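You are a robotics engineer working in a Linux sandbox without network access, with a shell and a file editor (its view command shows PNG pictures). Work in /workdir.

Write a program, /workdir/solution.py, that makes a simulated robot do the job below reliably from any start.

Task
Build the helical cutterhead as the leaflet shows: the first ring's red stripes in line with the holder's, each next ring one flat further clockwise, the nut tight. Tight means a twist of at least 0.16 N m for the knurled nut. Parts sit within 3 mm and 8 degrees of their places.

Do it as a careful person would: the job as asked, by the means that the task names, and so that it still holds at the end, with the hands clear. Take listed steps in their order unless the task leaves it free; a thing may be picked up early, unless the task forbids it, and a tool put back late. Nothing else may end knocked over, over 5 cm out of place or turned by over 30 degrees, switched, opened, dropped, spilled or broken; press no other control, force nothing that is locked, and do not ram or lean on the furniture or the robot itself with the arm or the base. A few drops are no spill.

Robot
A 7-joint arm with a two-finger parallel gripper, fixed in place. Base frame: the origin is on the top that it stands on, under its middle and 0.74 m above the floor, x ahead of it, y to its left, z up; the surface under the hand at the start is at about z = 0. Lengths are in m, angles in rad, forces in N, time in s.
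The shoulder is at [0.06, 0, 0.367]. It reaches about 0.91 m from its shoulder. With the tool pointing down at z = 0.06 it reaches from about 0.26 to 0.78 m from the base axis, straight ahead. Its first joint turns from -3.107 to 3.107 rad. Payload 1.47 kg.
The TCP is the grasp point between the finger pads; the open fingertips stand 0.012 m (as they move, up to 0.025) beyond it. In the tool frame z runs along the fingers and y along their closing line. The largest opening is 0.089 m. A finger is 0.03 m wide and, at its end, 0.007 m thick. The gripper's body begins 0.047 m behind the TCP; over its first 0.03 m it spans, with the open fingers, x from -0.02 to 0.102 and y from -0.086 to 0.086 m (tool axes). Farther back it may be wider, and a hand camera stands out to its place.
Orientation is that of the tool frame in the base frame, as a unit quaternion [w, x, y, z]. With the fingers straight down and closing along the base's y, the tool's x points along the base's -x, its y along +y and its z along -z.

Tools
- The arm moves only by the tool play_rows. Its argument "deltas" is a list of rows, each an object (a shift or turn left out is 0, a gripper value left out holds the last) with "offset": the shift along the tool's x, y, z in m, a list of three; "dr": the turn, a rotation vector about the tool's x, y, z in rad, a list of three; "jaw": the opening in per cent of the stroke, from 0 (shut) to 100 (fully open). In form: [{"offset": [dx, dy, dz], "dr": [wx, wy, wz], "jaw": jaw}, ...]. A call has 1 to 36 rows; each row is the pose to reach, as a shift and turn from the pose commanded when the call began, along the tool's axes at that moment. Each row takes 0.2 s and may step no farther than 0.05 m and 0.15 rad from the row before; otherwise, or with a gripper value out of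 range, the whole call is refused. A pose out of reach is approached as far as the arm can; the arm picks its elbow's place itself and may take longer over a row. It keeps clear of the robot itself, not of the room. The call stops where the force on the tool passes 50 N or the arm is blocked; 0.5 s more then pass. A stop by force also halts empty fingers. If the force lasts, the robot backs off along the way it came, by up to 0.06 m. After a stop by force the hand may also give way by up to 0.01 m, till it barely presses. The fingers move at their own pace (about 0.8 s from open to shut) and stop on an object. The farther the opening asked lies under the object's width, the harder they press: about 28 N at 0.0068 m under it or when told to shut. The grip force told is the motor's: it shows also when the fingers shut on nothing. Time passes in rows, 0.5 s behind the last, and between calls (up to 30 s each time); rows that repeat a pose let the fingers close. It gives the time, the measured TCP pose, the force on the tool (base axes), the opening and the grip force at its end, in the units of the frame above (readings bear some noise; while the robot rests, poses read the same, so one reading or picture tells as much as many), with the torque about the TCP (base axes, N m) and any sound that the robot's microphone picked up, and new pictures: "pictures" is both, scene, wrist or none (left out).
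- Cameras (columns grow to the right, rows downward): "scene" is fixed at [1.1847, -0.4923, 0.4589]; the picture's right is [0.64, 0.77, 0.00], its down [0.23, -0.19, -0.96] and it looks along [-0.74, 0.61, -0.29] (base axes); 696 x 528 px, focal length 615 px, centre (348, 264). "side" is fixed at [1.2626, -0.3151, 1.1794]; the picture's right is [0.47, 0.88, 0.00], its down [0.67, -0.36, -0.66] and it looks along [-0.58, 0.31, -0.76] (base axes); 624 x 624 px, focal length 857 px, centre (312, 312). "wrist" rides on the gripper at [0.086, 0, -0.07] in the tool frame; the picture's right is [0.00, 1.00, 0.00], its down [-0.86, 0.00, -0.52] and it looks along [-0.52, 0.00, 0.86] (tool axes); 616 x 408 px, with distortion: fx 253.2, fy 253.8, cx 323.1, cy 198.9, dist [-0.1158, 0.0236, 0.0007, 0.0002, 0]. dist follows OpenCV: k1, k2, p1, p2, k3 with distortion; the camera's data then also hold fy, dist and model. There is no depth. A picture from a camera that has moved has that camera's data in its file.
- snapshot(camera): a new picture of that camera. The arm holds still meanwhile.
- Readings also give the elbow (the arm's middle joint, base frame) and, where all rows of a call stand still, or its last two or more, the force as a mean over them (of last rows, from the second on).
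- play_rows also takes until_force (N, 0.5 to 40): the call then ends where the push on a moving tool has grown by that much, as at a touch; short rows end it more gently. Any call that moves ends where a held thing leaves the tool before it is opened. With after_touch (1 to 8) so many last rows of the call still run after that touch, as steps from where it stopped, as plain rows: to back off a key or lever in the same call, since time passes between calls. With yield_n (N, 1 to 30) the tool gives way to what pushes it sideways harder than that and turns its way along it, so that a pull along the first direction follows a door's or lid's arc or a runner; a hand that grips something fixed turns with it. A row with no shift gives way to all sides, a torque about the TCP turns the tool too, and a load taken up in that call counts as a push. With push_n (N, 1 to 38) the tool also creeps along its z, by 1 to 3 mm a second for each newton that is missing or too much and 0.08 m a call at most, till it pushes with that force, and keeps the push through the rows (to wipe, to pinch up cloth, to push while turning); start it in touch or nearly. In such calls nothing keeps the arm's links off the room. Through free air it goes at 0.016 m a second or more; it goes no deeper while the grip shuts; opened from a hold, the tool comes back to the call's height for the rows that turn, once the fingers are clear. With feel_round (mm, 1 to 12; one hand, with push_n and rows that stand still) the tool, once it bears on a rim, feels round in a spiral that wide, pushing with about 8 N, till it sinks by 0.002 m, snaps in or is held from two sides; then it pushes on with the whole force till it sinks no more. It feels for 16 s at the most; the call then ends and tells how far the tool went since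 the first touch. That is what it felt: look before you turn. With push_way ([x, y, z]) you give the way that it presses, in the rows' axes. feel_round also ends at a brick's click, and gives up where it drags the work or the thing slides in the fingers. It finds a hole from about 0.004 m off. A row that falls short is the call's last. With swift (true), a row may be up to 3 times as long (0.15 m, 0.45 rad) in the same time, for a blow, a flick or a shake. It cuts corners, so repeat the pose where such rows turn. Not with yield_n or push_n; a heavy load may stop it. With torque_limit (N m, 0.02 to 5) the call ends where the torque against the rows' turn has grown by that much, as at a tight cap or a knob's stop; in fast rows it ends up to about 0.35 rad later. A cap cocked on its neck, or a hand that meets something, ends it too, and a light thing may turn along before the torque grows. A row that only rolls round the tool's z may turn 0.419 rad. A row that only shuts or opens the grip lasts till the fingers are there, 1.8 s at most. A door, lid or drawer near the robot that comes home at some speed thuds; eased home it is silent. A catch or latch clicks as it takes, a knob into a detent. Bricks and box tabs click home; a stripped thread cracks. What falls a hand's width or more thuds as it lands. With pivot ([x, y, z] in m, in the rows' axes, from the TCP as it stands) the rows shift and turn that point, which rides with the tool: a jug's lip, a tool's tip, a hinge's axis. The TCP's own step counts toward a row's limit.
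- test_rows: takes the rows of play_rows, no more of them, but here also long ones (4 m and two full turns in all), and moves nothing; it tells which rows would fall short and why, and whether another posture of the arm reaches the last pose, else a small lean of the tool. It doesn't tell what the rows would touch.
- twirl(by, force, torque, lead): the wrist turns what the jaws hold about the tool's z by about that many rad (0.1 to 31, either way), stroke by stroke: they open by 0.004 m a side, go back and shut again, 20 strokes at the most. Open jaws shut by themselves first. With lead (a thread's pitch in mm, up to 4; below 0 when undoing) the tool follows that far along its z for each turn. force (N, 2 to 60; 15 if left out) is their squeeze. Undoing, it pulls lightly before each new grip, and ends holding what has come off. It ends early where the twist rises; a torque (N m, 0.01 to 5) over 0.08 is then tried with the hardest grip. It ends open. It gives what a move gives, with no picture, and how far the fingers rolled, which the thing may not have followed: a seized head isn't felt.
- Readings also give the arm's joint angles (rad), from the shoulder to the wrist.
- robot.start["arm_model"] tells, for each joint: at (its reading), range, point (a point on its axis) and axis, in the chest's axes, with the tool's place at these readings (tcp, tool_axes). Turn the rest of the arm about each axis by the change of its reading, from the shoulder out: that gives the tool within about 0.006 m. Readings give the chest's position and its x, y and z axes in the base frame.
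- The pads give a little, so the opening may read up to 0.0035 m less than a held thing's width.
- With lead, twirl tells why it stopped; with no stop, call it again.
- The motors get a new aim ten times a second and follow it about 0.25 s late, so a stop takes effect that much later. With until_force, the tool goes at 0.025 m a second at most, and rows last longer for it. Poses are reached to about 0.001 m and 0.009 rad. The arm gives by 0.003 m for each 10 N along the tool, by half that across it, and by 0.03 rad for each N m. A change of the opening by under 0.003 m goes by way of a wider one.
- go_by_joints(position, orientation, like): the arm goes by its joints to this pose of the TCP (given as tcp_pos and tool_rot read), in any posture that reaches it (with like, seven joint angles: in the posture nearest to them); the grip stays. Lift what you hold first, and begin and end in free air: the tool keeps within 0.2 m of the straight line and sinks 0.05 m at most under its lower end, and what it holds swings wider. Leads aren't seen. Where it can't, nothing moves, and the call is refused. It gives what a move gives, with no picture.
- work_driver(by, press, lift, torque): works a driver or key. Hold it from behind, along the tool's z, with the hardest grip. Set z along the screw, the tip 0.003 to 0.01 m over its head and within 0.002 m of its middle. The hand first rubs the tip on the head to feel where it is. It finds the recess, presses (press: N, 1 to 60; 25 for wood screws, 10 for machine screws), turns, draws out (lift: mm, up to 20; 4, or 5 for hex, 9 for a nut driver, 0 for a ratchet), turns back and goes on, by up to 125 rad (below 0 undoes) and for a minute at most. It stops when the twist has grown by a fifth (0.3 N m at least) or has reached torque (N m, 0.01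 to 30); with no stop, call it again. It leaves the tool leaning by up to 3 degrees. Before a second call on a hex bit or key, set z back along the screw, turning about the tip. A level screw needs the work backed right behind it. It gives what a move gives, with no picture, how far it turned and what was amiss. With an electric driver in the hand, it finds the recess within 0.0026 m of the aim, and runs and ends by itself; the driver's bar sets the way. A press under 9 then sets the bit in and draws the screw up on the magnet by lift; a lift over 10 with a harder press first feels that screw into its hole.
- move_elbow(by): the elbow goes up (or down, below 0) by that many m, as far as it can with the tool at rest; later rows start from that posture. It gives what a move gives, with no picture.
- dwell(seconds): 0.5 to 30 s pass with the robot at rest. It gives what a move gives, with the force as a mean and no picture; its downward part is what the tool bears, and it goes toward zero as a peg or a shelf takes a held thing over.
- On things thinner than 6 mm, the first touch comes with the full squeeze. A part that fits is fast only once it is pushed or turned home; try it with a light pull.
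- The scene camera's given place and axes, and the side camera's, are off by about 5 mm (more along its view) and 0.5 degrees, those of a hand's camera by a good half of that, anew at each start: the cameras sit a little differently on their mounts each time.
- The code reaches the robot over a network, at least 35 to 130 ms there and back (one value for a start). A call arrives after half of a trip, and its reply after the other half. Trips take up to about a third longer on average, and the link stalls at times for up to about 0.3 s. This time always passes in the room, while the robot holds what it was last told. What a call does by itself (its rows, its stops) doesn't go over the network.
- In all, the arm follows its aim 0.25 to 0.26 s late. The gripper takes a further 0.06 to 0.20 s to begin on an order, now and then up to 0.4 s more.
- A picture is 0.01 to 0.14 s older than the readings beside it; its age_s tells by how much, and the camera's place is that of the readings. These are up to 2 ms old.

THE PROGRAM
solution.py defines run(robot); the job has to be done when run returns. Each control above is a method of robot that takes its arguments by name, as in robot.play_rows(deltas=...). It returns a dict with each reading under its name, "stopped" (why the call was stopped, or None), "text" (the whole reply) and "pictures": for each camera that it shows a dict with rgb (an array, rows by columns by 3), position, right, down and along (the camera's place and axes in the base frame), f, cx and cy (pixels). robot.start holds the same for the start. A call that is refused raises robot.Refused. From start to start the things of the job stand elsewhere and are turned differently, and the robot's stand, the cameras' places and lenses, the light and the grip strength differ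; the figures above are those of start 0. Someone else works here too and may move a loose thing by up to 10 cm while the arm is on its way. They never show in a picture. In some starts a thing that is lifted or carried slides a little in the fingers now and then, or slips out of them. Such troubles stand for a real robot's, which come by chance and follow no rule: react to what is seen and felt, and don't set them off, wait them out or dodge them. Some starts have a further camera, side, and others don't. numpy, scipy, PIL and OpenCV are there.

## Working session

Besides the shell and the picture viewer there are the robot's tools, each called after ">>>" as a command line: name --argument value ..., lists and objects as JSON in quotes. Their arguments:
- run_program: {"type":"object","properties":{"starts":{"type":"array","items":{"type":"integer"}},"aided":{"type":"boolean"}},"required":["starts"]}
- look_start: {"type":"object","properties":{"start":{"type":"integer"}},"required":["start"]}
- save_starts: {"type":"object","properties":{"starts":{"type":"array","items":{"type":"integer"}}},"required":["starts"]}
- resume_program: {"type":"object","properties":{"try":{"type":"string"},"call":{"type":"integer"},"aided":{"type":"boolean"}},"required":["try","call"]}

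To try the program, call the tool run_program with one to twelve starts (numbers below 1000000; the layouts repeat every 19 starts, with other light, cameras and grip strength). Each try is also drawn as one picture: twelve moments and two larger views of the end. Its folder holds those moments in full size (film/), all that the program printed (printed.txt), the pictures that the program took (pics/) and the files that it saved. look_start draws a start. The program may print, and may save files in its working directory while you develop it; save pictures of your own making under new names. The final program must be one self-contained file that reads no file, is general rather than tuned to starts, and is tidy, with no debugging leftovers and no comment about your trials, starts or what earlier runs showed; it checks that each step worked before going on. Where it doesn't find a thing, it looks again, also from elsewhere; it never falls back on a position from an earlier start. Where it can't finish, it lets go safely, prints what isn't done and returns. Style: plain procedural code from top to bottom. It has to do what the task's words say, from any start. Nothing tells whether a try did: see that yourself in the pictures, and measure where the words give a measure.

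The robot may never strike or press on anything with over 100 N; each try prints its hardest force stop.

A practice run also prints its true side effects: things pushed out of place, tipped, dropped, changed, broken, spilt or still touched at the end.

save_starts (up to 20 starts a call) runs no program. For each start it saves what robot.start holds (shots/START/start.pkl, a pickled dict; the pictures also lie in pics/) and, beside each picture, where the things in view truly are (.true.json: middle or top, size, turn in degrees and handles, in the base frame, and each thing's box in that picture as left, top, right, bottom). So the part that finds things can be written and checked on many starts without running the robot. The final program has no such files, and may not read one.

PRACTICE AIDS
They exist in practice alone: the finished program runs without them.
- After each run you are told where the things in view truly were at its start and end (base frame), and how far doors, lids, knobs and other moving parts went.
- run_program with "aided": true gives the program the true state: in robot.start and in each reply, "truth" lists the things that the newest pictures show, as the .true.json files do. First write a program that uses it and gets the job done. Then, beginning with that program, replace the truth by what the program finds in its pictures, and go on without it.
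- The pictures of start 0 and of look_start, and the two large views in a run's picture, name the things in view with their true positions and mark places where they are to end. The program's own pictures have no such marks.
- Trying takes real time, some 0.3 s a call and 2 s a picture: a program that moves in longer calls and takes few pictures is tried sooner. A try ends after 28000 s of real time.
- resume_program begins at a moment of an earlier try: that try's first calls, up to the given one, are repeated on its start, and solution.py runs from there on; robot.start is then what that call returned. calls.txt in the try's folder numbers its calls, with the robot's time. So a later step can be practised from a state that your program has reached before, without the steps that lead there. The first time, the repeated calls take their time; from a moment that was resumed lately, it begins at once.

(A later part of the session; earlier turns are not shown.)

```bash
cd /workdir && cat src/d_see.py src/e_room.py src/e_stray.py
```

```text
# ---------------------------------------------------------------- seeing parts

def circle(radius, count, start=0.0, end=2 * math.pi):
    """Rows of (x, y, normal x, normal y) along an arc."""
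    angles = start + (np.arange(count) + 0.5) / count * (end - start)
    normals = np.column_stack([np.cos(angles), np.sin(angles)])
    return np.hstack([radius * normals, normals])


def segment(a, b, count):
    a, b = np.array(a), np.array(b)
    points = a + (np.arange(count)[:, None] + 0.5) / count * (b - a)
    normal = np.array([b[1] - a[1], a[0] - b[0]]) / np.linalg.norm(b - a)
    return np.hstack([points, np.tile(normal, (count, 1))])


def polygon(points, count):
    return np.vstack([segment(a, b, count) for a, b in zip(points, np.roll(points, -1, axis=0))])


def stripe(half_width, start, end):
    return polygon([(-half_width, start), (half_width, start), (half_width, end), (-half_width, end)], 7)


def outline(kind):
    """The edges on a part's top face: a ring's stripes on y, the pulley's mark on -y, a housing's screw on x."""
    size = SIZES[kind]
    if kind == RING:
        hexagon = [size.bore / math.cos(math.pi / 6) * unit(k * math.pi / 3)[:2] for k in range(6)]
        cutters = [segment((size.radius * unit(a) - 0.006 * unit(a + math.pi / 2))[:2],
                           (size.radius * unit(a) + 0.006 * unit(a + math.pi / 2))[:2], 5)
                   for a in np.arange(4) * math.pi / 2]
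        edges = [polygon(hexagon, 7), stripe(0.0045, 0.0128, 0.0236), stripe(0.0045, -0.0128, -0.0236)] + cutters
    elif kind == PULLEY:
        edges = [circle(size.radius, 60), circle(size.bore, 24, -0.88, math.pi + 0.88),
                 segment((-0.005, -0.0064), (0.005, -0.0064), 8), stripe(0.0019, -0.0103, -0.0228)]
    elif kind == BEARING:
        edges = [circle(size.radius, 45), circle(0.0150, 30), circle(0.0120, 30), circle(size.bore, 45)]
    else:
        edges = [circle(size.radius, 60), circle(size.bore, 48)]
    if kind == HOUSING:
        edges += [circle(0.0018, 5) + [*(0.0207 * unit(k * math.pi / 3)[:2]), 0, 0] for k in range(6)]
    return np.vstack(edges)


def contrast(picture, edges, tops, axes, probe):
    """Change of colour across each edge point, for each of several poses of a top face."""
    both = np.vstack([edges[:, :2] + probe * edges[:, 2:], edges[:, :2] - probe * edges[:, 2:]])
    colours = sample(picture, tops[:, None] + both @ axes[:, :, :2].transpose(0, 2, 1))[0]
    return np.linalg.norm(np.subtract(*np.split(shades(colours), 2, axis=1)), axis=-1)


def fit(picture, thing, spans, frame=np.eye(3), shown=slice(None)):
    """The thing moved to where its outline lies best on the picture, with a score from 0 to 1.

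    The spans tell how far it may shift along, and turn about, the axes of the frame.
    """
    edges, height = outline(thing.kind)[shown], SIZES[thing.kind].height
    top, axes = thing.place + height * thing.axes[:, 2], thing.axes
    pixel = np.linalg.norm(top - camera_place(picture)) / picture.lens["f"]
    spans = np.array(spans, float)
    steps = np.linspace(-1, 1, 7 if np.count_nonzero(spans) <= 3 else 5)
    trials = np.array(list(itertools.product(*[steps * span if span else [0.0] for span in spans])))
    while spans[:3].max() > 0.2 * pixel:
        tops = top + trials[:, :3] @ frame.T
        turns = turned(trials[:, 3:] @ frame.T) @ axes
        probe = max(pixel, spans[:3].max() / 3)
        best = np.sqrt(contrast(picture, edges, tops, turns, probe) + 0.05).mean(axis=1).argmax()
        top, axes = tops[best], turns[best]
        trials, spans = trials / 2, spans / 2
    score = np.tanh(contrast(picture, edges, top[None], axes[None], pixel) / 0.25).mean()
    return SimpleNamespace(kind=thing.kind, place=top - height * axes[:, 2], axes=axes, score=score)


def foreign(colours):
    """From 0 for the colour of the bench to 1 for any other."""
    return np.clip((np.linalg.norm(tint(colours) - job.bench_tint, axis=-1) - 0.04) / 0.08, 0, 1)


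def recognise(picture, centre):
    """The kind and the turn of the part whose top face has its middle here."""
    angles = np.arange(72) * math.pi / 36
    rays = np.array([unit(a) for a in angles])
    colours = sample(picture, centre + np.arange(40)[:, None, None] * 0.001 * rays)[0]   # a row for each mm
    green, warm = np.median(tint(colours) - job.bench_tint, axis=1).T
    light = brightness(colours) - np.median(brightness(colours[34:]))
    red = ndimage.uniform_filter1d(redness(colours[14:23]).mean(axis=0), 3, mode="wrap")
    stripes = np.minimum(red[:36], red[36:]) - np.median(red)
    if stripes.max() > 0.3:
        return RING, angles[stripes.argmax()] + math.pi / 2
    if green[14:23].mean() > 0.08:
        return HOUSING, np.angle((light[19:23] * np.exp(6j * angles)).sum()) / 6
    if warm[10:15].max() > 0.1 or np.median(foreign(colours[19:21])) < 0.5:
        wide_bore = np.median(light[10:13]) - np.median(light[6:8]) > 0.3
        return (BEARING if wide_bore else NUT), 0.0
    if np.median(light[12:20]) < 0.15:
        return COLLAR, 0.0
    mark = ndimage.uniform_filter1d(light[12:21].mean(axis=0), 3, mode="wrap")
    return PULLEY, angles[mark.argmin()] + math.pi / 2


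def locate(picture, kind, place):
    """The part of this kind that stands near this place, if one does."""
    height, turn = SIZES[kind].height, 0.15 if kind in PERIODS else 0
    for span in (0.007, 0.003):
        thing = SimpleNamespace(kind=kind, place=place, axes=spin(recognise(picture, place + up(height))[1]))
        thing = fit(picture, thing, [span, span, 0, 0, 0, turn])
        place = thing.place
        if recognise(picture, place + up(height))[0] != kind:
            return None
    return thing if thing.score > 0.65 else None


def identify(picture, middle):
    """The part that is seen round this point, taken to stand on the bench; or None."""
    eye, things = camera_place(picture), []
    for kind, size in SIZES.items():
        depth = (eye[2] - job.holder[2] - size.height / 2) / (eye[2] - middle[2])
        things.append(locate(picture, kind, eye + (middle - eye) * depth - up(size.height / 2)))
    return max(filter(None, things), key=lambda thing: thing.score, default=None)


def band(inner, outer, cell):
    radii = apart(level_grid((0, 0), 0, outer, cell), np.zeros(2))
    inside = ((radii >= inner) & (radii <= outer)).astype(np.float32)
    return inside / inside.sum()


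def bench_view(picture, grid):
    """The colours of the bench on a level grid, and where it is seen steeply and not hidden."""
    eye, origin, cell = camera_place(picture), grid[0, 0], grid[0, 1, 0] - grid[0, 0, 0]
    colours, seen = sample(picture, grid)
    seen = (seen & (apart(grid, eye) < 0.85 * eye[2])).astype(np.uint8)
    for body in fixed_bodies():
        shadow = eye + (body - eye) * (eye[2] - origin[2]) / np.maximum(eye[2] - body[:, 2:], 0.02)
        cv2.fillConvexPoly(seen, cv2.convexHull(np.rint((shadow - origin)[:, :2] / cell).astype(np.int32)), 0)
    return colours, seen > 0


def find_parts(picture):
    """The parts that lie on the bench in this picture: round patches with bare bench about them."""
    cell = 0.002
    grid = level_grid(camera_place(picture), 0.012, camera_place(picture)[2], cell)
    colours, seen = bench_view(picture, grid)
    grey = colours.mean(axis=-1).astype(np.uint8)
    glare = np.clip((np.log((grey + 8.0) / (cv2.medianBlur(grey, 41) + 8.0)) - 0.18) / 0.1, 0, 1)
    other, seen = (np.maximum(foreign(colours), glare) * seen).astype(np.float32), seen.astype(np.float32)
    scores = []
    for radius in (0.0155, 0.019, 0.024):
        face, around = band(0.55 * radius, radius, cell), band(radius + 0.005, radius + 0.011, cell)
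        around_seen = np.maximum(cv2.filter2D(seen, -1, around), 0.01)
        score = cv2.filter2D(other, -1, face) - cv2.filter2D(other, -1, around) / around_seen
        scores.append(score * (around_seen > 0.4))
    score = np.max(scores, axis=0)
    whole = cv2.filter2D(seen, -1, band(0, 0.026, cell)) > 0.9
    found = []
    while score.max() > 0.5:
        best = np.unravel_index(score.argmax(), score.shape)
        score[apart(grid, grid[best]) < 0.036] = 0
        if whole[best]:
            found.append(identify(picture, grid[best]))
    return list(filter(None, found))


def survey(picture):
    """Brings the list of loose parts and the map of bare bench up to date."""
    colours, seen = bench_view(picture, job.map)
    job.bare[seen] = foreign(colours[seen]) < 0.5
    found = find_parts(picture)
    covered = job.map[ndimage.binary_erosion(seen, iterations=3)]
    job.things = found + [old for old in job.things
                          if not (apart(covered, old.place) < 0.008).any()
                          and all(apart(old.place, new.place) > 0.025 for new in found)]


# ---------------------------------------------------------------- the holder and the leaflet

def on_holder(points):
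    return job.holder + points @ spin(job.holder_yaw).T


def fixed_bodies():
    """Corner points of the convex bodies that can hide the bench."""
    plate = corners(-PLATE * [1, 1, 0], PLATE) * [1.03, 1.04, 1]
    rim = np.array([unit(a) for a in np.arange(12) * math.pi / 6])
    stack = np.vstack([0.030 * rim, 0.030 * rim + up(job.stack)])
    shaft = np.vstack([0.016 * rim, 0.012 * rim + up(SHAFT_TOP + 0.004)])
    bodies = [on_holder(body) for body in (plate, stack, shaft)]
    if job.leaflet is not None:
        side = np.array([[0, -0.004, 0], LEAFLET_TOP, [0, LEAFLET_DEPTH, 0]])
        wedge = np.vstack([side + [x, 0, 0] for x in (-LEAFLET_HALF - 0.004, LEAFLET_HALF + 0.004)])
        bodies.append(job.leaflet + wedge @ spin(job.leaflet_yaw).T)
    return bodies


def plate_template(yaw, cell):
    """Weights for a top view of the holder: its white plate against the bench, the screws and the stripes."""
    points = np.abs(level_grid((0, 0), 0, 0.09, cell) @ spin(yaw))
    x, y = points[..., 0], points[..., 1]
    weights = np.zeros(x.shape, np.float32)
    weights[(x < PLATE[0] + 0.012) & (y < PLATE[1] + 0.012)] = -1
    weights[(x < PLATE[0]) & (y < PLATE[1])] = 1
    weights[np.hypot(x, y) < 0.024] = 0
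    weights[(x < 0.0045) & (np.abs(y - STRIPES[-1, 1]) < 0.009)] = -1
    weights[apart(points, SCREWS[-1]) < 0.0045] = -1
    return (weights / np.where(weights > 0, (weights > 0).sum(), (weights < 0).sum()) / 2).astype(np.float32)


def match_plate(picture, centre, half, cell, yaws):
    """Score, place and turn of the best match for the holder's plate."""
    grid = level_grid(centre, PLATE[2], half + 0.09, cell)
    colours, seen = sample(picture, grid)
    light = brightness(colours).astype(np.float32)
    allowed = seen & (np.abs(grid[..., :2] - centre[:2]).max(axis=-1) <= half)
    matches = []
    for yaw in yaws:
        weights = plate_template(yaw, cell)
        mean, square = (cv2.filter2D(values, -1, np.abs(weights)) for values in (light, light * light))
        score = cv2.filter2D(light, -1, weights) / np.sqrt(np.maximum(square - mean * mean, 0) + 0.01) * allowed
        best = np.unravel_index(score.argmax(), score.shape)
        matches.append((score[best], grid[best] * [1, 1, 0], yaw))
    return max(matches, key=lambda match: match[0])


def spot_holder(picture):
    score, place, yaw = match_plate(picture, picture.tcp, 0.5, 0.003, np.arange(36) * math.pi / 36)
    around = sample(picture, level_grid(place, 0, 0.16, 0.004))
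    job.holder, job.holder_yaw = place, yaw
    job.bench_tint = np.median(tint(around[0][around[1]]), axis=0)
    return score > 0.6


def leaflet_score(pictures, places, yaw):
    """How well paper lies inside, and bare bench outside, the lower part of a leaflet at each of the places."""
    along, slope = np.array([1.0, 0, 0]), LEAFLET_TOP / np.linalg.norm(LEAFLET_TOP)
    foot = np.linspace(-0.2, 0.2, 16)[:, None] * along
    inside, outside = [foot + 0.008 * slope], [foot - [0, 0.006, 0]]
    for side in (-1, 1):
        edge = np.linspace(0.01, 0.12, 6)[:, None] * slope + side * LEAFLET_HALF * along
        inside.append(edge - side * 0.006 * along)
        outside.append(edge + side * 0.006 * along)
    points = places[:, None] + np.vstack(inside + outside) @ spin(yaw).T
    total, count = 0, 0
    for picture in pictures:
        colours, seen = sample(picture, points)
        (paper, bench), (paper_seen, bench_seen) = np.split(foreign(colours), 2, axis=1), np.split(seen, 2, axis=1)
        total = total + ((paper - bench) * (paper_seen & bench_seen)).sum(axis=1)
        count = count + (paper_seen & bench_seen).sum(axis=1)
    return total / (count + 10)


def spot_leaflet(pictures):
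    """Looks for the leaflet along both long sides of the plate; the holder's y axis then points to it."""
    matches = []
    for side, skew in itertools.product((0, math.pi), np.radians(np.arange(-12, 13, 2))):
        yaw = job.holder_yaw + side + skew
        places = job.holder + level_grid((0, 0.22), 0, 0.14, 0.007).reshape(-1, 3) @ spin(yaw).T
        scores = leaflet_score(pictures, places, yaw)
        matches.append((scores.max(), places[scores.argmax()], yaw, side))
    score, place, yaw, side = max(matches, key=lambda match: match[0])
    job.dev("leaflet %.2f" % score)
    if score > 0.4:
        job.leaflet, job.leaflet_yaw, job.holder_yaw = place, yaw, job.holder_yaw + side
    return score > 0.4


# ---------------------------------------------------------------- seeing a part that has fallen badly

def unit_rows(vectors):
    return vectors / (np.linalg.norm(vectors, axis=-1, keepdims=True) + 1e-9)


def rims(kind):
    """A part's visible edges at any tilt: points and tangents along (across the view, towards the camera, its axis)."""
    size = SIZES[kind]
    radius, half = size.radius - (0.001 if kind == RING else 0), size.height / 2
    arcs = [(circle(radius, 24), half), (circle(size.bore, 16), half), (circle(radius, 12, 0, math.pi), -half)]
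    rows = [[x, y, height, -ny, nx, 0] for arc, height in arcs for x, y, nx, ny in arc]
    return np.array(rows + [[side * radius, 0, share * half, 0, 0, 1] for side in (-1, 1) for share in (-0.5, 0.5)])


def rim_score(pictures, kind, middles, normals, probe):
    """From 0 to 1, how well the pictures show a part's edges, for each of several middles and axes."""
    edges, total, count = rims(kind), 0, 0
    for picture in pictures:
        sight = unit_rows(camera_place(picture) - middles)
        front = normals * np.sign((normals * sight).sum(axis=1, keepdims=True))
        across = unit_rows(np.cross(sight, front))
        frames = np.stack([across, np.cross(front, across), front], axis=1)
        points = middles[:, None] + edges[:, :3] @ frames
        step = probe * unit_rows(np.cross(edges[:, 3:] @ frames, sight[:, None]))
        (one, one_seen), (other, other_seen) = sample(picture, points + step), sample(picture, points - step)
        seen = one_seen & other_seen
        total = total + (np.tanh(np.linalg.norm(shades(one) - shades(other), axis=-1) / 0.3) * seen).sum(axis=1)
        count = count + seen.sum(axis=1)
    return total / (count + 0.3 * len(edges))


def resting_poses(kind, centre):
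    """Middles and axes of a part that lies flat, leans or stands on edge near a point, on the bench or on something."""
    ways = [(0.0, 0.0, base) for base in (0.0, 0.014, 0.024)]
    ways += [(tilt, side, 0.0) for tilt in (0.35, 0.65) for side in np.arange(8) * math.pi / 4]
    ways += [(math.pi / 2, side, base) for side in np.arange(12) * math.pi / 12 for base in (0.0, PLATE[2])]
    grid = level_grid(centre, job.holder[2], 0.064, 0.004).reshape(-1, 3)
    for tilt, side, base in ways:
        normal = math.sin(tilt) * unit(side) + up(math.cos(tilt))
        yield grid + up(base + half_height(kind, tilt)), np.tile(normal, (len(grid), 1))


def refine(pictures, kind, middle, normal):
    steps = np.array(list(itertools.product((-1, 0, 1), repeat=5)))
    for span in (0.003, 0.002, 0.002, 0.001, 0.001, 0.0005):
        sideways = np.linalg.svd(normal[None])[2][1:]
        middles = middle + span * steps[:, :3]
        normals = unit_rows(normal + span / SIZES[kind].radius * steps[:, 3:] @ sideways)
        scores = rim_score(pictures, kind, middles, normals, max(span, 0.0012))
        middle, normal = middles[scores.argmax()], normals[scores.argmax()]
    return scores.max(), middle, normal
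```

```bash
cd /workdir && cat src/f_move.py src/g_start.py
```

```text
# ---------------------------------------------------------------- room for the hand

def wrist_of(pose):
    fingers = hand_axes(pose)[:, 2]
    back = pose[:3] - 0.247 * fingers
    outward = back - SHOULDER - (back - SHOULDER) @ fingers * fingers
    return back - 0.076 * outward / np.linalg.norm(outward)


def within_reach(pose, margin=0.0):
    flange = pose[:3] - 0.17 * hand_axes(pose)[:, 2]
    return (np.linalg.norm(wrist_of(pose) - SHOULDER) < ARM_REACH - margin
            and apart(flange, SHOULDER) > 0.165 + 4 * margin
            and abs(pose[3] - bearing_of(pose)) < (2.7 if pose[4] == 0 else 2.2))


def hull(opening):
    """Points all over the fingers, and all over the gripper's body and its camera, in the tool frame."""
    def fill(low, high, spacing):
        counts = np.ceil(np.abs(np.subtract(high, low)) / spacing).astype(int) + 1
        return np.array(list(itertools.product(*map(np.linspace, low, high, counts))))
    fingers = [fill(low, high, 0.011) for low, high in finger_boxes(opening)]
    body = [fill((-0.060, -0.045, -0.29), (0.045, 0.045, -0.075), 0.024),
            fill((-0.028, -0.048, -0.075), (0.028, 0.048, -0.047), 0.024),
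            fill((0.045, -0.040, -0.125), (0.114, 0.040, -0.059), 0.024)]
    return np.vstack(fingers), np.vstack(body)


def box_distance(points, half_x, half_y, top):
    return np.maximum(np.maximum(np.abs(points[:, 0]) - half_x, np.abs(points[:, 1]) - half_y), points[:, 2] - top)


def post_distance(points, centre, radius, top):
    return np.maximum(apart(points, centre) - radius, points[:, 2] - top)


def room_distance(points, things):
    """How near the points come to the holder, the leaflet, the space behind it, and the things."""
    distances = [box_distance((points - job.holder) @ spin(job.holder_yaw), *PLATE),
                 post_distance(points, job.holder, 0.027, job.stack),
                 post_distance(points, job.holder, 0.013, SHAFT_TOP)]
    if job.leaflet is not None:
        local = (points - job.leaflet) @ spin(job.leaflet_yaw)
        face = np.cross([1, 0, 0], LEAFLET_TOP) / np.linalg.norm(LEAFLET_TOP)
        distances += [np.maximum(local @ face, box_distance(local, LEAFLET_HALF, 1, LEAFLET_TOP[2])) - 0.005,
                      LEAFLET_DEPTH - local[:, 1]]
    distances += [post_distance(points, thing.place, SIZES[thing.kind].radius + 0.001, SIZES[thing.kind].height + 0.002)
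                  for thing in things]
    return min(distance.min() for distance in distances)


def stand_distance(points):
    """How near the points come to the robot's own foot plate, column and pole."""
    return min(box_distance(points - [0.0025, 0.0475, 0], 0.1225, 0.1675, 0.10).min(),
               post_distance(points, SHOULDER, 0.07, 0.45).min(),
               post_distance(points, np.array([-0.08, 0.16]), 0.035, 1.5).min())


def clearance(poses, shape, things):
    """The least gap that the hand and the forearm leave at these poses."""
    fingers = np.vstack([pose[:3] + shape[0] @ hand_axes(pose).T for pose in poses])
    body = np.vstack([pose[:3] + shape[1] @ hand_axes(pose).T for pose in poses])
    forearm = np.vstack([np.linspace(wrist_of(pose), SHOULDER + up(0.15), 16)[:9] for pose in poses])
    hand = np.vstack([fingers, body])
    near = [thing for thing in things if apart(thing.place, poses[0]) < 0.2]
    return min(room_distance(hand, near), stand_distance(hand), body[:, 2].min() - 0.005,
               room_distance(forearm, []) - 0.055)


# ---------------------------------------------------------------- moving

def note(reply):
    job.reply, job.tcp = reply, np.array(reply["tcp_pos"])
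    job.tool = Rotation.from_quat(np.roll(reply["tool_rot"], -1)).as_matrix()
    return reply


def rows_for(poses, opening=None):
    """Rows count from the pose last commanded, which is kept in job.aim and job.aim_axes."""
    grip = {} if opening is None else {"jaw": 100 * min(opening / STROKE, 1.0)}
    rows = [np.array([(pose[:3] - job.aim) @ job.aim_axes,
                      Rotation.from_matrix(job.aim_axes.T @ hand_axes(pose)).as_rotvec()]) for pose in poses]
    count = math.ceil(max(np.linalg.norm(rows[0], axis=1) / [0.048, 0.145]))
    bridge = [rows[0] * k / count for k in range(1, count)]
    return [{"offset": shift.tolist(), "dr": turn.tolist(), **grip} for shift, turn in bridge + rows]


def adopt():
    """Takes the measured pose for the commanded one, after a call that the robot steered itself."""
    job.aim, job.aim_axes, job.adrift = job.tcp, job.tool, True
    heading = math.atan2(job.tool[0, 1], -job.tool[1, 1])
    lean = math.atan2(job.tool[:, 2] @ unit(heading), -job.tool[2, 2])
    job.pose = hand_pose(job.tcp, heading, 0.05 * round(lean / 0.05))


def play(poses, opening=None, **options):
    """Plays one row for each pose; false if a touch ended a descent early."""
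    reply = note(job.robot.play_rows(deltas=rows_for(poses, opening), **options))
    goal, stop = poses[-1], reply["stopped"] or ""
    job.dev("track", goal)
    twist = Rotation.from_matrix(job.tool.T @ hand_axes(goal)).magnitude()
    if "on the row's line" in stop:
        goal = np.array([*goal[:2], job.tcp[2], *goal[3:]])
    elif stop or "out of reach" in reply["text"] or np.linalg.norm(job.tcp - goal[:3]) > 0.012 or twist > 0.08:
        adopt()
        raise Setback(stop or "a pose was out of reach")
    job.pose, job.aim, job.aim_axes = goal, goal[:3], hand_axes(goal)
    return not stop


def line(start, end, stride=0.04):
    count = math.ceil(max(np.linalg.norm((end - start)[:3]) / stride, np.linalg.norm((end - start)[3:]) / 0.12, 1))
    return list(np.linspace(start, end, count + 1)[1:])


def sweep(start, end):
    """Poses on a way that is nearly straight but keeps off the robot's column."""
    ends = np.array([[bearing_of(p), apart(p, SHOULDER), *p[2:]] for p in (start, end)])
    bow = (1 - math.cos((ends[1, 0] - ends[0, 0]) / 2)) * ends[:, 1].mean()
    for count in itertools.count(1):
        poses = []
        for share in np.linspace(0, 1, count + 1):
            bearing, radius, *rest = ends[0] + share * (ends[1] - ends[0])
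            radius = max(radius - 4 * share * (1 - share) * bow, min(0.3, radius))
            poses.append(np.array([*(SHOULDER + radius * unit(bearing))[:2], *rest]))
        if all(len(line(a, b)) == 1 for a, b in zip(poses, poses[1:])):
            return poses[1:]


def gate(pose):
    """The pose at travelling height from which the hand comes down to this one."""
    over = raised(pose, max(TRAVEL - pose[2], 0))
    outward = np.array([*unit(bearing_of(pose)), 0, 0])
    for shift in sorted(np.arange(-0.3, 0.3, 0.01), key=abs):
        if apart(pose, SHOULDER) + shift > 0.2 and within_reach(over + shift * outward, 0.02):
            return over + shift * outward
    return over


def follow(poses, opening=None):
    for first in range(0, len(poses), 22):
        play(poses[first:first + 22], opening)


def move(pose, opening=None):
    follow(line(job.pose, pose), opening)


def jump(pose):
    """Goes by the joints, elbow up, which also sets the commanded pose anew; by rows if the joints find no way."""
    bearing = bearing_of(pose)
    turn = np.roll(Rotation.from_matrix(hand_axes(pose)).as_quat(), 1)
    try:
        reply = note(job.robot.go_by_joints(position=pose[:3].tolist(), orientation=turn.tolist(),
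                                            like=[bearing, 0.0, 0.0, 1.9, 0.0, 1.2, bearing - pose[3]]))
    except job.robot.Refused:
        move(pose)
        return
    job.pose, job.aim, job.aim_axes, job.adrift = pose, pose[:3], hand_axes(pose), False
    if reply["stopped"]:
        adopt()
        raise Setback(reply["stopped"])


def travel(pose, opening=None):
    """Up, across and down to a pose; an elbow that has wandered to the side is raised on the way."""
    start, end = gate(job.pose), gate(pose)
    follow(line(job.pose, start) + sweep(start, end), opening)
    if abs((job.reply["elbow"] - SHOULDER) @ unit(bearing_of(wrist_of(end)) + math.pi / 2)) > 0.06:
        job.dev("elbow %s" % job.reply["joint angles"])
        note(job.robot.move_elbow(by=0.3))
        job.dev("elbow %s %s" % (job.reply["joint angles"], job.reply["text"].split("\n")[-1]))
    if job.adrift:
        jump(end)
    if not np.allclose(end, pose):
        move(pose)


def rise(height):
    """Goes straight up, if the TCP is under this height."""
    move(raised(job.pose, max(height - job.pose[2], 0)))


def rows_in_reach(poses):
    return "fall short" not in job.robot.test_rows(deltas=rows_for(poses))["text"]


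def lower(height, force):
    """Goes straight down until the TCP is at this height or the hand feels that force."""
    return play(line(job.pose, raised(job.pose, height - job.pose[2]), 0.005), until_force=force)


def set_fingers(opening):
    play([job.pose], opening)
    return job.reply["grip_width"]


def look():
    play([job.pose], pictures="wrist")
    return picture_of(job.reply)


def lookout(point):
    """A pose at travelling height from which the camera looks down on a point."""
    bearing, distance = bearing_of(point), apart(point, SHOULDER)
    radius = np.clip(distance - 0.06, 0.27, 0.6)
    lean = np.clip(math.atan2(distance - radius - 0.086, 0.39) + 0.33, 0.0, 0.75)
    return np.array([*(SHOULDER + radius * unit(bearing))[:2], TRAVEL, bearing, lean])


def look_at(point):
    travel(lookout(point), STROKE)
    picture = look()
    survey(picture)
    return picture


def viewpoint(point, side, height):
    """A pose from which the camera looks at a point obliquely, from this side and height."""
    eye = point + 0.6 * height * unit(side) + up(height)
    heading = bearing_of(eye)
    lean = 0.3 + math.atan2((point - eye) @ unit(heading), height)
    return hand_pose(eye - hand_axes([0, 0, 0, heading, lean]) @ EYE, heading, lean)


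def look_round(point):
    """Pictures of a place from above and from all sides that the hand can get to, each from as near as it can."""
    pictures, shape = [look_at(point)], hull(STROKE)
    for side in bearing_of(point) + np.array([0.8, 2.4, -2.4, -0.8]):
        poses = [pose for pose in (viewpoint(point, side, height) for height in (0.2, 0.26, 0.33, 0.42))
                 if within_reach(pose, 0.01) and clearance(line(gate(pose), pose, 0.07), shape, []) > 0.012]
        if poses:
            travel(poses[0])
            pictures.append(look())
    return pictures


# ---------------------------------------------------------------- getting one's bearings

def begin(robot):
    job.robot, job.stack, job.leaflet, job.things, job.held = robot, STEPS[0].seat, None, [], None
    job.map = level_grid(SHOULDER, 0.012, 0.95, 0.01)
    job.bare = np.zeros(job.map.shape[:2], bool)
    note(robot.start)
    job.drawn_eye_axes = job.tool.T @ camera_axes(robot.start["pictures"]["wrist"])
    job.eye, job.eye_axes = EYE, job.drawn_eye_axes
    adopt()


def find_holder():
    found = spot_holder(picture_of(job.robot.start))
    first = bearing_of(job.holder if found else job.tcp)
    jump(np.array([*(SHOULDER + 0.35 * unit(first))[:2], 0.4, first, 0.3]))
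    if found and spot_holder(look()):
        return
    for distance, swing in itertools.product((0.42, 0.65), (0, 0.7, -0.7, 1.4, -1.4)):
        travel(raised(lookout(SHOULDER + distance * unit(first + swing)), 0.08))
        if spot_holder(look()):
            return
    raise Setback("the holder wasn't found")


def mark_pixel(picture, centre, red):
    """The middle of a screw or a stripe near this point, if it is seen whole."""
    grid = level_grid(centre, centre[2], 0.014 if red else 0.009, 0.00025)
    colours, seen = sample(picture, grid)
    values = colours[..., 0] - colours[..., 1] if red else -colours.mean(axis=-1)
    ground, peak = np.percentile(values, (50, 96))
    labels = ndimage.label(ndimage.binary_fill_holes(values > (ground + peak) / 2))[0]
    blob = labels == labels[len(grid) // 2, len(grid) // 2]
    area = blob.sum() * 0.25 ** 2
    whole = seen[blob].all() and blob[1:-1, 1:-1].sum() == blob.sum()
    if whole and peak - ground > 25 and (130 < area < 190 if red else 50 < area < 95):
        return project(picture, grid[blob].mean(axis=0))
    return None


def calibrate(pictures):
    """Fits the camera's mount and the holder's pose to the plate's marks; tells how many marks agree."""
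    marks, sights = np.vstack([SCREWS, STRIPES]), []
    for picture in pictures:
        _, place, yaw = match_plate(picture, job.holder, 0.02, 0.001, job.holder_yaw + np.arange(-4, 5) * 0.02)
        for index, mark in enumerate(marks):
            pixel = mark_pixel(picture, place + spin(yaw) @ mark, index >= len(SCREWS))
            if pixel is not None:
                sights.append((picture, mark, pixel))

    def misses(values):
        job.eye, job.eye_axes = EYE + values[:3], job.drawn_eye_axes @ turned(values[3:6])
        job.holder, job.holder_yaw = values[6:9], values[9]
        expected = [0.2 * values[:3] / 0.004, 0.2 * values[3:6] / 0.007, 0.2 * values[8:9] / 0.002]
        return np.concatenate(expected + [project(picture, on_holder(mark)) - pixel for picture, mark, pixel in sights])

    guess = np.array([0, 0, 0, 0, 0, 0, *job.holder, job.holder_yaw])
    left = misses(least_squares(misses, guess, loss="soft_l1", f_scale=0.3, x_scale=0.001).x)
    job.dev("calibrated %d %.2f" % (len(sights), left[7:].std()))
    return (np.abs(left[7:].reshape(-1, 2)).max(axis=1) < 1).sum()


def look_round_holder(views):
    """Pictures from those of the views (heading, lean, forward, aside, height) that the hand can take."""
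    pictures, shape = [], hull(STROKE)
    for turn, lean, forward, aside, height in views:
        heading = bearing_of(job.holder) + turn
        pose = hand_pose(job.holder + spin(heading) @ [forward, aside, height], heading, lean)
        if within_reach(pose, 0.01) and (height >= TRAVEL or clearance([pose], shape, []) > 0.012):
            try:
                travel(pose, STROKE)
                pictures.append(look())
            except Setback as setback:
                print(f"A view of the holder is left out: {setback}.")
    return pictures


def measure_bench():
    """Finds the holder and the leaflet, and calibrates the camera on the holder: from high up, then from close by."""
    find_holder()
    high = look_round_holder([(0, 0.3, -0.03, 0.18, TRAVEL), (0, 0.3, -0.03, -0.18, TRAVEL), (0, 0.5, 0, 0, 0.4),
                              (1.6, 0.2, 0, 0, TRAVEL), (-1.6, 0.2, 0, 0, TRAVEL)])
    calibrate(high)
    if not spot_leaflet(high):
        sides = [look_at(on_holder(np.array([0, y, 0]))) for y in (-0.18, 0.18)]
        if not spot_leaflet(high + sides):
            raise Setback("the leaflet wasn't found")
    low = look_round_holder([(-1.9, 0, 0, 0, 0.18), (-1.9, -0.6, 0.06, 0, 0.2), (0, 0, 0, 0, 0.18),
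                             (1.9, -0.6, 0.06, 0, 0.2), (1.9, 0, 0, 0, 0.18)])
    if calibrate(high + low) < 12:
        raise Setback("the holder couldn't be measured")
    for picture in high:
        survey(picture)
```

```bash
cd /workdir && cat src/h_pick.py src/i_build.py dev/hook.py
```

```text
# ---------------------------------------------------------------- picking up

HOVER = 0.045                   # over a grip, for the last look


def opening_for(kind):
    return 2 * SIZES[kind].radius + 0.011


def grip_pose(thing, heading, lean):
    """A leaning hand holds the part nearer to the pads' lower corner."""
    size = SIZES[thing.kind]
    along = -0.012 * np.clip(lean / 0.6, -1, 1)
    contact = middle_of(thing) + up(size.lift - size.height / 2 + (0.015 - abs(along)) * abs(math.sin(lean)))
    offset = hand_axes([0, 0, 0, heading, lean]) @ [along, 0, fingertip(2 * size.radius)]
    return hand_pose(contact - offset, heading, lean)


def feasible(thing, poses):
    """Those of the poses at a part that are in reach and leave room all the way down, the best first."""
    others = [other for other in job.things if other is not thing]
    shape, rated = hull(opening_for(thing.kind)), []
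    for pose in poses:
        if within_reach(pose) and within_reach(raised(pose, HOVER)):
            gap = clearance([pose], shape, others)
            if gap > 0.002:
                gap = min(gap, clearance(line(raised(pose, HOVER), gate(pose), 0.07), shape, []))
            if gap > 0.002:
                rated.append((3 * abs(pose[4]) + 0.1 * abs(pose[3] - bearing_of(pose)) - min(gap, 0.012) / 0.012, pose))
    return [pose for _, pose in sorted(rated, key=lambda item: item[0])]


def plan_grips(thing, headings, leans):
    return feasible(thing, [grip_pose(thing, heading, lean) for heading in headings for lean in leans])


def square_grips(thing):
    """Grips from straight above with which the part can go on the shaft; a ring is taken by its cutters' flats."""
    yaw = yaw_of(thing.axes)
    headings = yaw + np.arange(0, 2 * math.pi, math.pi / 2 if thing.kind == RING else math.pi / 18)
    if thing.kind == PULLEY:
        headings = headings[np.abs(wrap(headings - yaw + job.holder_yaw - bearing_of(job.holder))) < 2.4]
    return plan_grips(thing, headings, [0.0])


def leaning_grips(thing):
    return plan_grips(thing, bearing_of(thing.place) + np.arange(-12, 13) * math.pi / 18, np.arange(-4, 6) * 0.15)


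def come_over(grips, opening):
    """Brings the hand over the first of the grips that the arm can really go down to."""
    for _ in range(8):
        if not grips:
            break
        pose = grips[0]
        travel(gate(pose), opening)
        if rows_in_reach(line(job.pose, raised(pose, HOVER)) + [pose]):
            move(raised(pose, HOVER))
            return pose
        grips = [other for other in grips if other[4] != pose[4] or abs(other[3] - pose[3]) > 0.8]
    return None


def in_hand(picture, thing):
    return SimpleNamespace(kind=thing.kind, place=(thing.place - picture.tcp) @ picture.tool,
                           axes=picture.tool.T @ thing.axes)


def held_at(tcp, tool):
    return SimpleNamespace(kind=job.held.kind, place=tcp + tool @ job.held.place, axes=tool @ job.held.axes)


def pick(thing, grips):
    """Takes hold of a part with one of the grips; false if the arm reaches none of them."""
    size = SIZES[thing.kind]
    pose = come_over(grips, opening_for(thing.kind))
    if pose is None:
        return False
    seen = locate(look(), thing.kind, thing.place)
    job.dev("pre", seen)
    job.things = [other for other in job.things if other is not thing]
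    if seen is None or apart(seen.place, thing.place) > 0.006:
        raise Setback(f"the {thing.kind} isn't where it was seen")
    turn = wrap(yaw_of(seen.axes) - yaw_of(thing.axes), math.pi / 2) if thing.kind == RING else 0.0
    pose = grip_pose(seen, pose[3] + turn, pose[4])
    move(raised(pose, 0.035))
    if not lower(pose[2], 8) and job.pose[2] > pose[2] + 0.002:
        raise Setback(f"a finger met something beside the {thing.kind}")
    width = set_fingers(0.0)
    picture = look()
    seen = fit(picture, seen, [0.004, 0.004, 0, 0, 0, 0.15 if thing.kind in PERIODS else 0])
    job.dev("grip", seen)
    if not -0.005 < width - 2 * size.radius < 0.004:
        raise Setback(f"the fingers didn't close on the {thing.kind}")
    job.held = in_hand(picture, seen)
    move(raised(job.pose, HOVER))
    return True


def free_spots(near):
    """Places with bare bench all round that the hand reaches well from above, the nearest first."""
    radius = apart(job.map, SHOULDER)
    room = np.minimum(ndimage.distance_transform_edt(job.bare) * 0.01, 0.08)
    good = (room > 0.045) & (radius > 0.28) & (radius < 0.62) & (apart(job.map, job.holder) > 0.14)
    spots = job.map[good] * [1, 1, 0] + up(job.holder[2])
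    return spots[np.argsort(apart(spots, near) - 15 * room[good])]


def setting_pose(spot, heading, lean):
    """The hand's pose at which the held part, or a fingertip, touches the bench at this spot."""
    axes = hand_axes([0, 0, 0, heading, lean])
    part = held_at(np.zeros(3), axes)
    middle = middle_of(part)
    tips = (corners(*finger_boxes(2 * SIZES[part.kind].radius)[0]) @ axes[2]).min()
    return hand_pose(spot - [*middle[:2], min(middle[2] - half_height(part.kind, tilt_of(part.axes)), tips)], heading, lean)


def put_down(lean):
    """Sets the held part down on a free spot, with this lean of the hand."""
    spots = free_spots(job.tcp)
    while len(spots):
        spot, spots = spots[0], spots[apart(spots, spots[0]) > 0.05]
        if any(apart(other.place, spot) < 0.085 for other in job.things):
            continue
        headings = bearing_of(spot) + np.arange(-6, 7) * 0.3
        pose = come_over(feasible(job.held, [setting_pose(spot, heading, lean) for heading in headings]), None)
        if pose is None:
            continue
        lower(pose[2] - 0.004, 4)
        if job.pose[2] < pose[2] + 0.008:
            let_go()
            move(raised(pose, HOVER))
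            return spot
        move(raised(pose, HOVER))
    raise Setback(f"there is no free place for the {job.held.kind}")


def holding():
    return job.held is not None and job.reply["grip_width"] > 2 * SIZES[job.held.kind].radius - 0.006


def let_go():
    set_fingers(opening_for(job.held.kind))
    job.held = None


def search(kind):
    """Looks over the bench, outwards from the holder, until a part of this kind is known."""
    places = [on_holder(np.array([x, y, 0.0])) for y in (0.0, -0.24, 0.2) for x in (0.0, 0.26, -0.26, 0.52, -0.52)]
    for place in sorted(places, key=lambda place: apart(place, job.holder)):
        if any(thing.kind == kind for thing in job.things):
            return
        if apart(place, SHOULDER) < 1.0 and abs(bearing_of(place)) < 2.3 and clearance([lookout(place)], hull(STROKE), []) > 0:
            look_at(place)
    if not any(thing.kind == kind for thing in job.things):
        raise Setback(f"no {kind} was found")


def choose(kind):
    """The part of this kind to take next: one that has room for the fingers, and near the shaft before that grows thick."""
    things = sorted((thing for thing in job.things if thing.kind == kind), key=lambda thing: apart(thing.place, job.holder))
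    return next((thing for thing in things if square_grips(thing)), things[0] if things else None)


def fetch(kind):
    """Ends with a part of this kind held from straight above; one that can't be taken so is first moved."""
    search(kind)
    place = choose(kind).place
    for _ in range(4):
        look_at(place)
        nearby = [thing for thing in job.things if thing.kind == kind and apart(thing.place, place) < 0.12]
        if not nearby:
            raise Setback(f"the {kind} isn't where it was seen")
        thing = min(nearby, key=lambda thing: apart(thing.place, place))
        job.dev("hover", thing)
        if pick(thing, square_grips(thing)):
            return
        if not pick(thing, leaning_grips(thing)):
            raise Setback(f"the {kind} can't be reached")
        place = put_down(job.pose[4])
    raise Setback(f"the {kind} can't be taken from above")


# ---------------------------------------------------------------- building

def over_shaft(step, height):
    """The hand's pose that holds the part on the shaft's axis, turned as the step asks, its foot at this height."""
    heading = bearing_of(job.holder)
    if step.turn is not None:
        ahead = yaw_of(hand_axes(np.zeros(5)) @ job.held.axes)
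        heading += wrap(job.holder_yaw + step.turn - ahead - heading, PERIODS[step.kind])
    offset = hand_axes([0, 0, 0, heading, 0]) @ job.held.place
    return hand_pose(job.holder + up(height) - offset, heading)


def foot_height():
    return held_at(job.tcp, job.tool).place[2] - job.holder[2]


def check_hold():
    """Measures anew how the part sits in the fingers; it may have slid towards their tips."""
    picture = look()
    if not holding():
        raise Setback(f"the {job.held.kind} has slipped out of the fingers")
    turn = 0.1 if job.held.kind in PERIODS else 0
    seen = fit(picture, held_at(picture.tcp, picture.tool), [0, 0.001, 0.009, 0, 0, turn], picture.tool)
    job.dev("held", seen)
    job.held = in_hand(picture, seen)


def push_down(deepest):
    """Lowers the held part; at each touch it presses lightly and gives way to the side force of the chamfer."""
    play([job.pose] * 2)
    weight, stalls = np.array(job.reply["mean force"]), 0
    while stalls < 3 and not lower(deepest, 6):
        before = job.tcp[2]
        follow(line(job.pose, raised(job.pose, max(deepest - job.pose[2], -0.004)), 0.001))
        play([job.pose] * 2)
        push = job.reply["mean force"] - weight
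        job.dev("press %.4f push %s" % (job.tcp[2] - deepest, push))
        if job.pose[2] < deepest + 0.0005 and np.hypot(*push[:2]) < 2.5:
            return
        move(np.array([*(job.pose[:2] + np.clip(0.0003 * push[:2], -0.001, 0.001)), job.tcp[2], *job.pose[3:]]))
        stalls += job.tcp[2] > before - 0.002


def slide_on(step):
    """Carries the held part over the shaft and lowers it: to its seat or the thread, or as far as the palm allows."""
    travel(over_shaft(step, SHAFT_TOP + 0.02))
    check_hold()
    move(over_shaft(step, SHAFT_TOP + 0.016))
    goal = THREAD_START if step.kind == NUT else step.seat
    push_down(max(over_shaft(step, goal - 0.002)[2], job.holder[2] + PALM_CLEAR))
    job.dev("down %.4f" % (foot_height() - goal))
    if foot_height() > max(goal + 0.003, SHAFT_TOP - 0.012):
        raise Setback(f"the {step.kind} doesn't go on the shaft")


def tighten():
    """Runs the nut down until the twist rises, and tries it once more. The fingertips keep off the pulley."""
    tight = 0
    for _ in range(10):
        reply = note(job.robot.twirl(by=12, force=15, torque=NUT_TWIST, lead=1.5))
        adopt()
        job.dev("twirl %s %s" % (reply["fingers rolled"], reply["stopped"]))
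        tight = tight + 1 if "twist" in (reply["stopped"] or "") else 0
        if tight == 2:
            return
        height = STEPS[-1].seat + 0.006 + fingertip(2 * SIZES[NUT].radius)
        move(np.array([*(job.holder + up(height)), *job.pose[3:]]))
    raise Setback("the nut doesn't get tight")


def on_shaft(step):
    """Looks from over the shaft for the step's part: on its seat, higher up, or None."""
    size, axes = SIZES[step.kind], spin(job.holder_yaw + (step.turn or 0.0))
    heading = bearing_of(job.holder) + wrap(yaw_of(axes) - bearing_of(job.holder), math.pi)
    rise(OVERLOOK)
    move(hand_pose(job.holder + up(OVERLOOK), heading if step.kind in (RING, PULLEY) else job.pose[3]))
    picture = look()
    ahead, aside, _ = (outline(step.kind)[:, :2] @ axes[:, :2].T @ picture.tool).T
    shown = (np.hypot(ahead, aside) > size.bore + 0.002) & ((ahead > 0) | (np.abs(aside) > 0.013))
    guesses = [SimpleNamespace(kind=step.kind, place=job.holder + up(height), axes=axes)
               for height in np.arange(step.seat, SHAFT_TOP, 0.005)]
    spans = [0, 0, 0.004, 0, 0, 0 if step.turn is None else 0.2]
    part = max((fit(picture, guess, spans, shown=shown) for guess in guesses), key=lambda part: part.score)
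    job.dev("seat", part)
    kind, yaw = recognise(picture, part.place + up(size.height))
    striped = kind == RING and abs(wrap(yaw - yaw_of(part.axes), math.pi)) < 0.25
    return part if part.score > 0.6 and (striped or step.kind != RING) else None


def seated(step, part):
    return (part is not None and abs(part.place[2] - job.holder[2] - step.seat) < 0.003
            and (step.turn is None or abs(wrap(yaw_of(part.axes) - job.holder_yaw - step.turn)) < math.radians(7)))


def take_on_shaft(part):
    """Takes hold of a part that has stayed on the shaft."""
    size = SIZES[part.kind]
    pose = grip_pose(part, job.pose[3], 0.0)
    pose[2] = max(pose[2] + 0.002, job.holder[2] + PALM_CLEAR)
    if pose[2] - fingertip(2 * size.radius) > part.place[2] + size.height - 0.004:
        raise Setback(f"the {part.kind} hangs too low on the shaft to be gripped")
    set_fingers(opening_for(part.kind))
    lower(pose[2], 8)
    set_fingers(0.0)
    job.held = in_hand(job, part)
    if not holding():
        raise Setback(f"the fingers didn't close on the {part.kind}")


def at_shaft():
    return apart(job.tcp, job.holder) < 0.02


def free_hand():
    """Gets the hand empty and off the work. A part that is on the shaft stays there; another is set down."""
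    if holding() and not (at_shaft() and foot_height() < THREAD_START + 0.001):
        put_down(job.pose[4])
        return
    job.held = None
    set_fingers(max(job.reply["grip_width"] + 0.008, opening_for(RING) if at_shaft() else 0.04))
    rise(OVERLOOK if at_shaft() else 0.08)


def recover(step):
    """Frees the hand after a setback and looks where it was; gives the step's part if that is on the shaft."""
    free_hand()
    part = on_shaft(step) if at_shaft() else None
    if part is None:
        look_at(job.tcp)
    return part


def mount(step):
    """Fits the step's part; after a setback it goes on from what it then sees."""
    for attempt in range(12):
        try:
            part = recover(step) if attempt else None
            if part is None:
                fetch(step.kind)
                slide_on(step)
            elif step.kind == NUT:
                take_on_shaft(part)
            elif seated(step, part):
                return
            else:
                take_on_shaft(part)
                rise(OVERLOOK)
                slide_on(step)
            if step.kind == NUT:
                tighten()
            let_go()
            if seated(step, on_shaft(step)):
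                return
            raise Setback(f"the {step.kind} isn't seen on its seat")
        except Setback as setback:
            print(f"Setback: {setback}.")
            job.dev("setback")
    raise Setback(f"the {step.kind} couldn't be fitted")


def run(robot):
    begin(robot)
    done = 0
    try:
        measure_bench()
        job.dev("bench")
        for step in STEPS:
            mount(step)
            job.stack, done = step.seat + SIZES[step.kind].height, done + 1
        print("The cutterhead is built.")
    except (Setback, robot.Refused) as setback:
        print(f"Stopped: {setback}. Not done: {', '.join(step.kind for step in STEPS[done:])}.")
    try:
        free_hand()
        move(gate(job.pose))
    except (Setback, robot.Refused) as setback:
        print(f"The hand isn't clear of the work: {setback}.")


# ================================================================ development only
import pickle, time, traceback, copy
np.set_printoptions(precision=1, suppress=True, linewidth=200)
_LOG = []; _OUT = []; _TRACK = []
def _p(*a): _OUT.append(' '.join(str(x) for x in a))
_print = print
def print(*a): _p(*a); _print(*[str(x)[:110] for x in a])
class _Robot:
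    def __init__(self, robot):
        self.r = robot; self.start = robot.start; self.Refused = robot.Refused; self.n = 0; self.last = None
    def __getattr__(self, name):
        def call(**kw):
            self.n += 1
            r = getattr(self.r, name)(**kw)
            if name != 'test_rows':
                if r.get('stopped') and "row's line" not in r['stopped']: _p('   [%d %.0fs] %s: %s' % (self.n, r.get('time_s', 0), name, r['stopped'][:200]))
                for l in r['text'].split('\n'):
                    if any(w in l for w in ('heard', 'out of reach', 'felt')): _p('   [%d] text: %s' % (self.n, l[:200]), r.get('joint angles'))
            elif 'fall short' in r['text']: _p('   [%d] test: %s' % (self.n, r['text'][:300]))
            if r.get('pictures'):
                d = {k: v for k, v in r.items() if k != 'text'}; d['pictures'] = {'wrist': dict(r['pictures']['wrist'])}
                d['pictures']['wrist']['rgb'] = cv2.imencode('.png', d['pictures']['wrist']['rgb'])[1]
                d['n'] = self.n; d['stack'] = job.stack; d['held'] = copy.deepcopy(job.held); d['tags'] = []
                _LOG.append(d); self.last = d
            return r
        return call
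def _state(): return copy.deepcopy({k: v for k, v in vars(job).items() if k not in ('robot', 'dev', 'reply', 'map')})
def _dev(tag, thing=None):
    rb = job.robot; head = '[%d %.0fs] %s' % (rb.n, job.reply['time_s'], tag)
    if tag == 'track':
        e = job.tcp - thing[:3]; tw = Rotation.from_matrix(job.tool.T @ hand_axes(thing)).magnitude()
        if not job.reply['stopped']:
            _TRACK.append((rb.n, *e, tw, *thing, *job.reply['joint angles']))
            if np.linalg.norm(e) > 0.005 or tw > 0.04: _p(head, e * 1000, '%.3f' % tw, job.reply['joint angles'])
    elif tag == 'bench':
        _p(head, 'holder', job.holder * 1000, '%.1f' % math.degrees(job.holder_yaw), 'eye', (job.eye - EYE) * 1000, 'leaflet', (job.leaflet - job.holder) @ spin(job.holder_yaw) * 1000, len(job.things))
    elif thing is None:
        _p(head, 'F', np.array(job.reply['force']), 'w %.4f' % job.reply['grip_width'])
    else:
        rb.last['tags'].append((tag, copy.deepcopy(thing))); text = ''
        T = [t for t in rb.last.get('truth', []) if t['name'] == thing.kind]
        if T:
            mid = thing.place + thing.axes[:, 2] * (0.014 if thing.kind == HOUSING else SIZES[thing.kind].height) / 2
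            t = min(T, key=lambda t: np.linalg.norm(t['centre'] - mid))
            text = 'err %s tilt %s' % ((mid - t['centre']) * 1000, t['tilt'])
            if thing.kind in (RING, PULLEY): text += ' yaw %.1f' % wrap(math.degrees(yaw_of(thing.axes)) - t['yaw'], 180 if thing.kind == RING else 360)
        _p(head, thing.kind, thing.place * 1000, 'yaw %.0f' % math.degrees(yaw_of(thing.axes)), 'score %.2f' % thing.score, 'rel %.2f lean %.2f' % (job.pose[3] - bearing_of(job.pose), job.pose[4]), text)
job.dev = _dev
_run = run
def run(robot):
    t0 = time.time(); c0 = time.process_time()
    try: _run(_Robot(robot))
    except Exception: _p(traceback.format_exc()); _print(traceback.format_exc()[-900:])
    print('real %.0f s, cpu %.0f s, robot %.0f s, calls %d' % (time.time() - t0, time.process_time() - c0, job.reply['time_s'], job.robot.n))
    state = {k: v for k, v in vars(job).items() if k not in ('robot', 'dev', 'reply')}; state['track'] = np.array(_TRACK)
    pickle.dump((state, _LOG), open('log.pkl', 'wb')); open('dev.txt', 'w').write('\n'.join(_OUT) + '\n')
```

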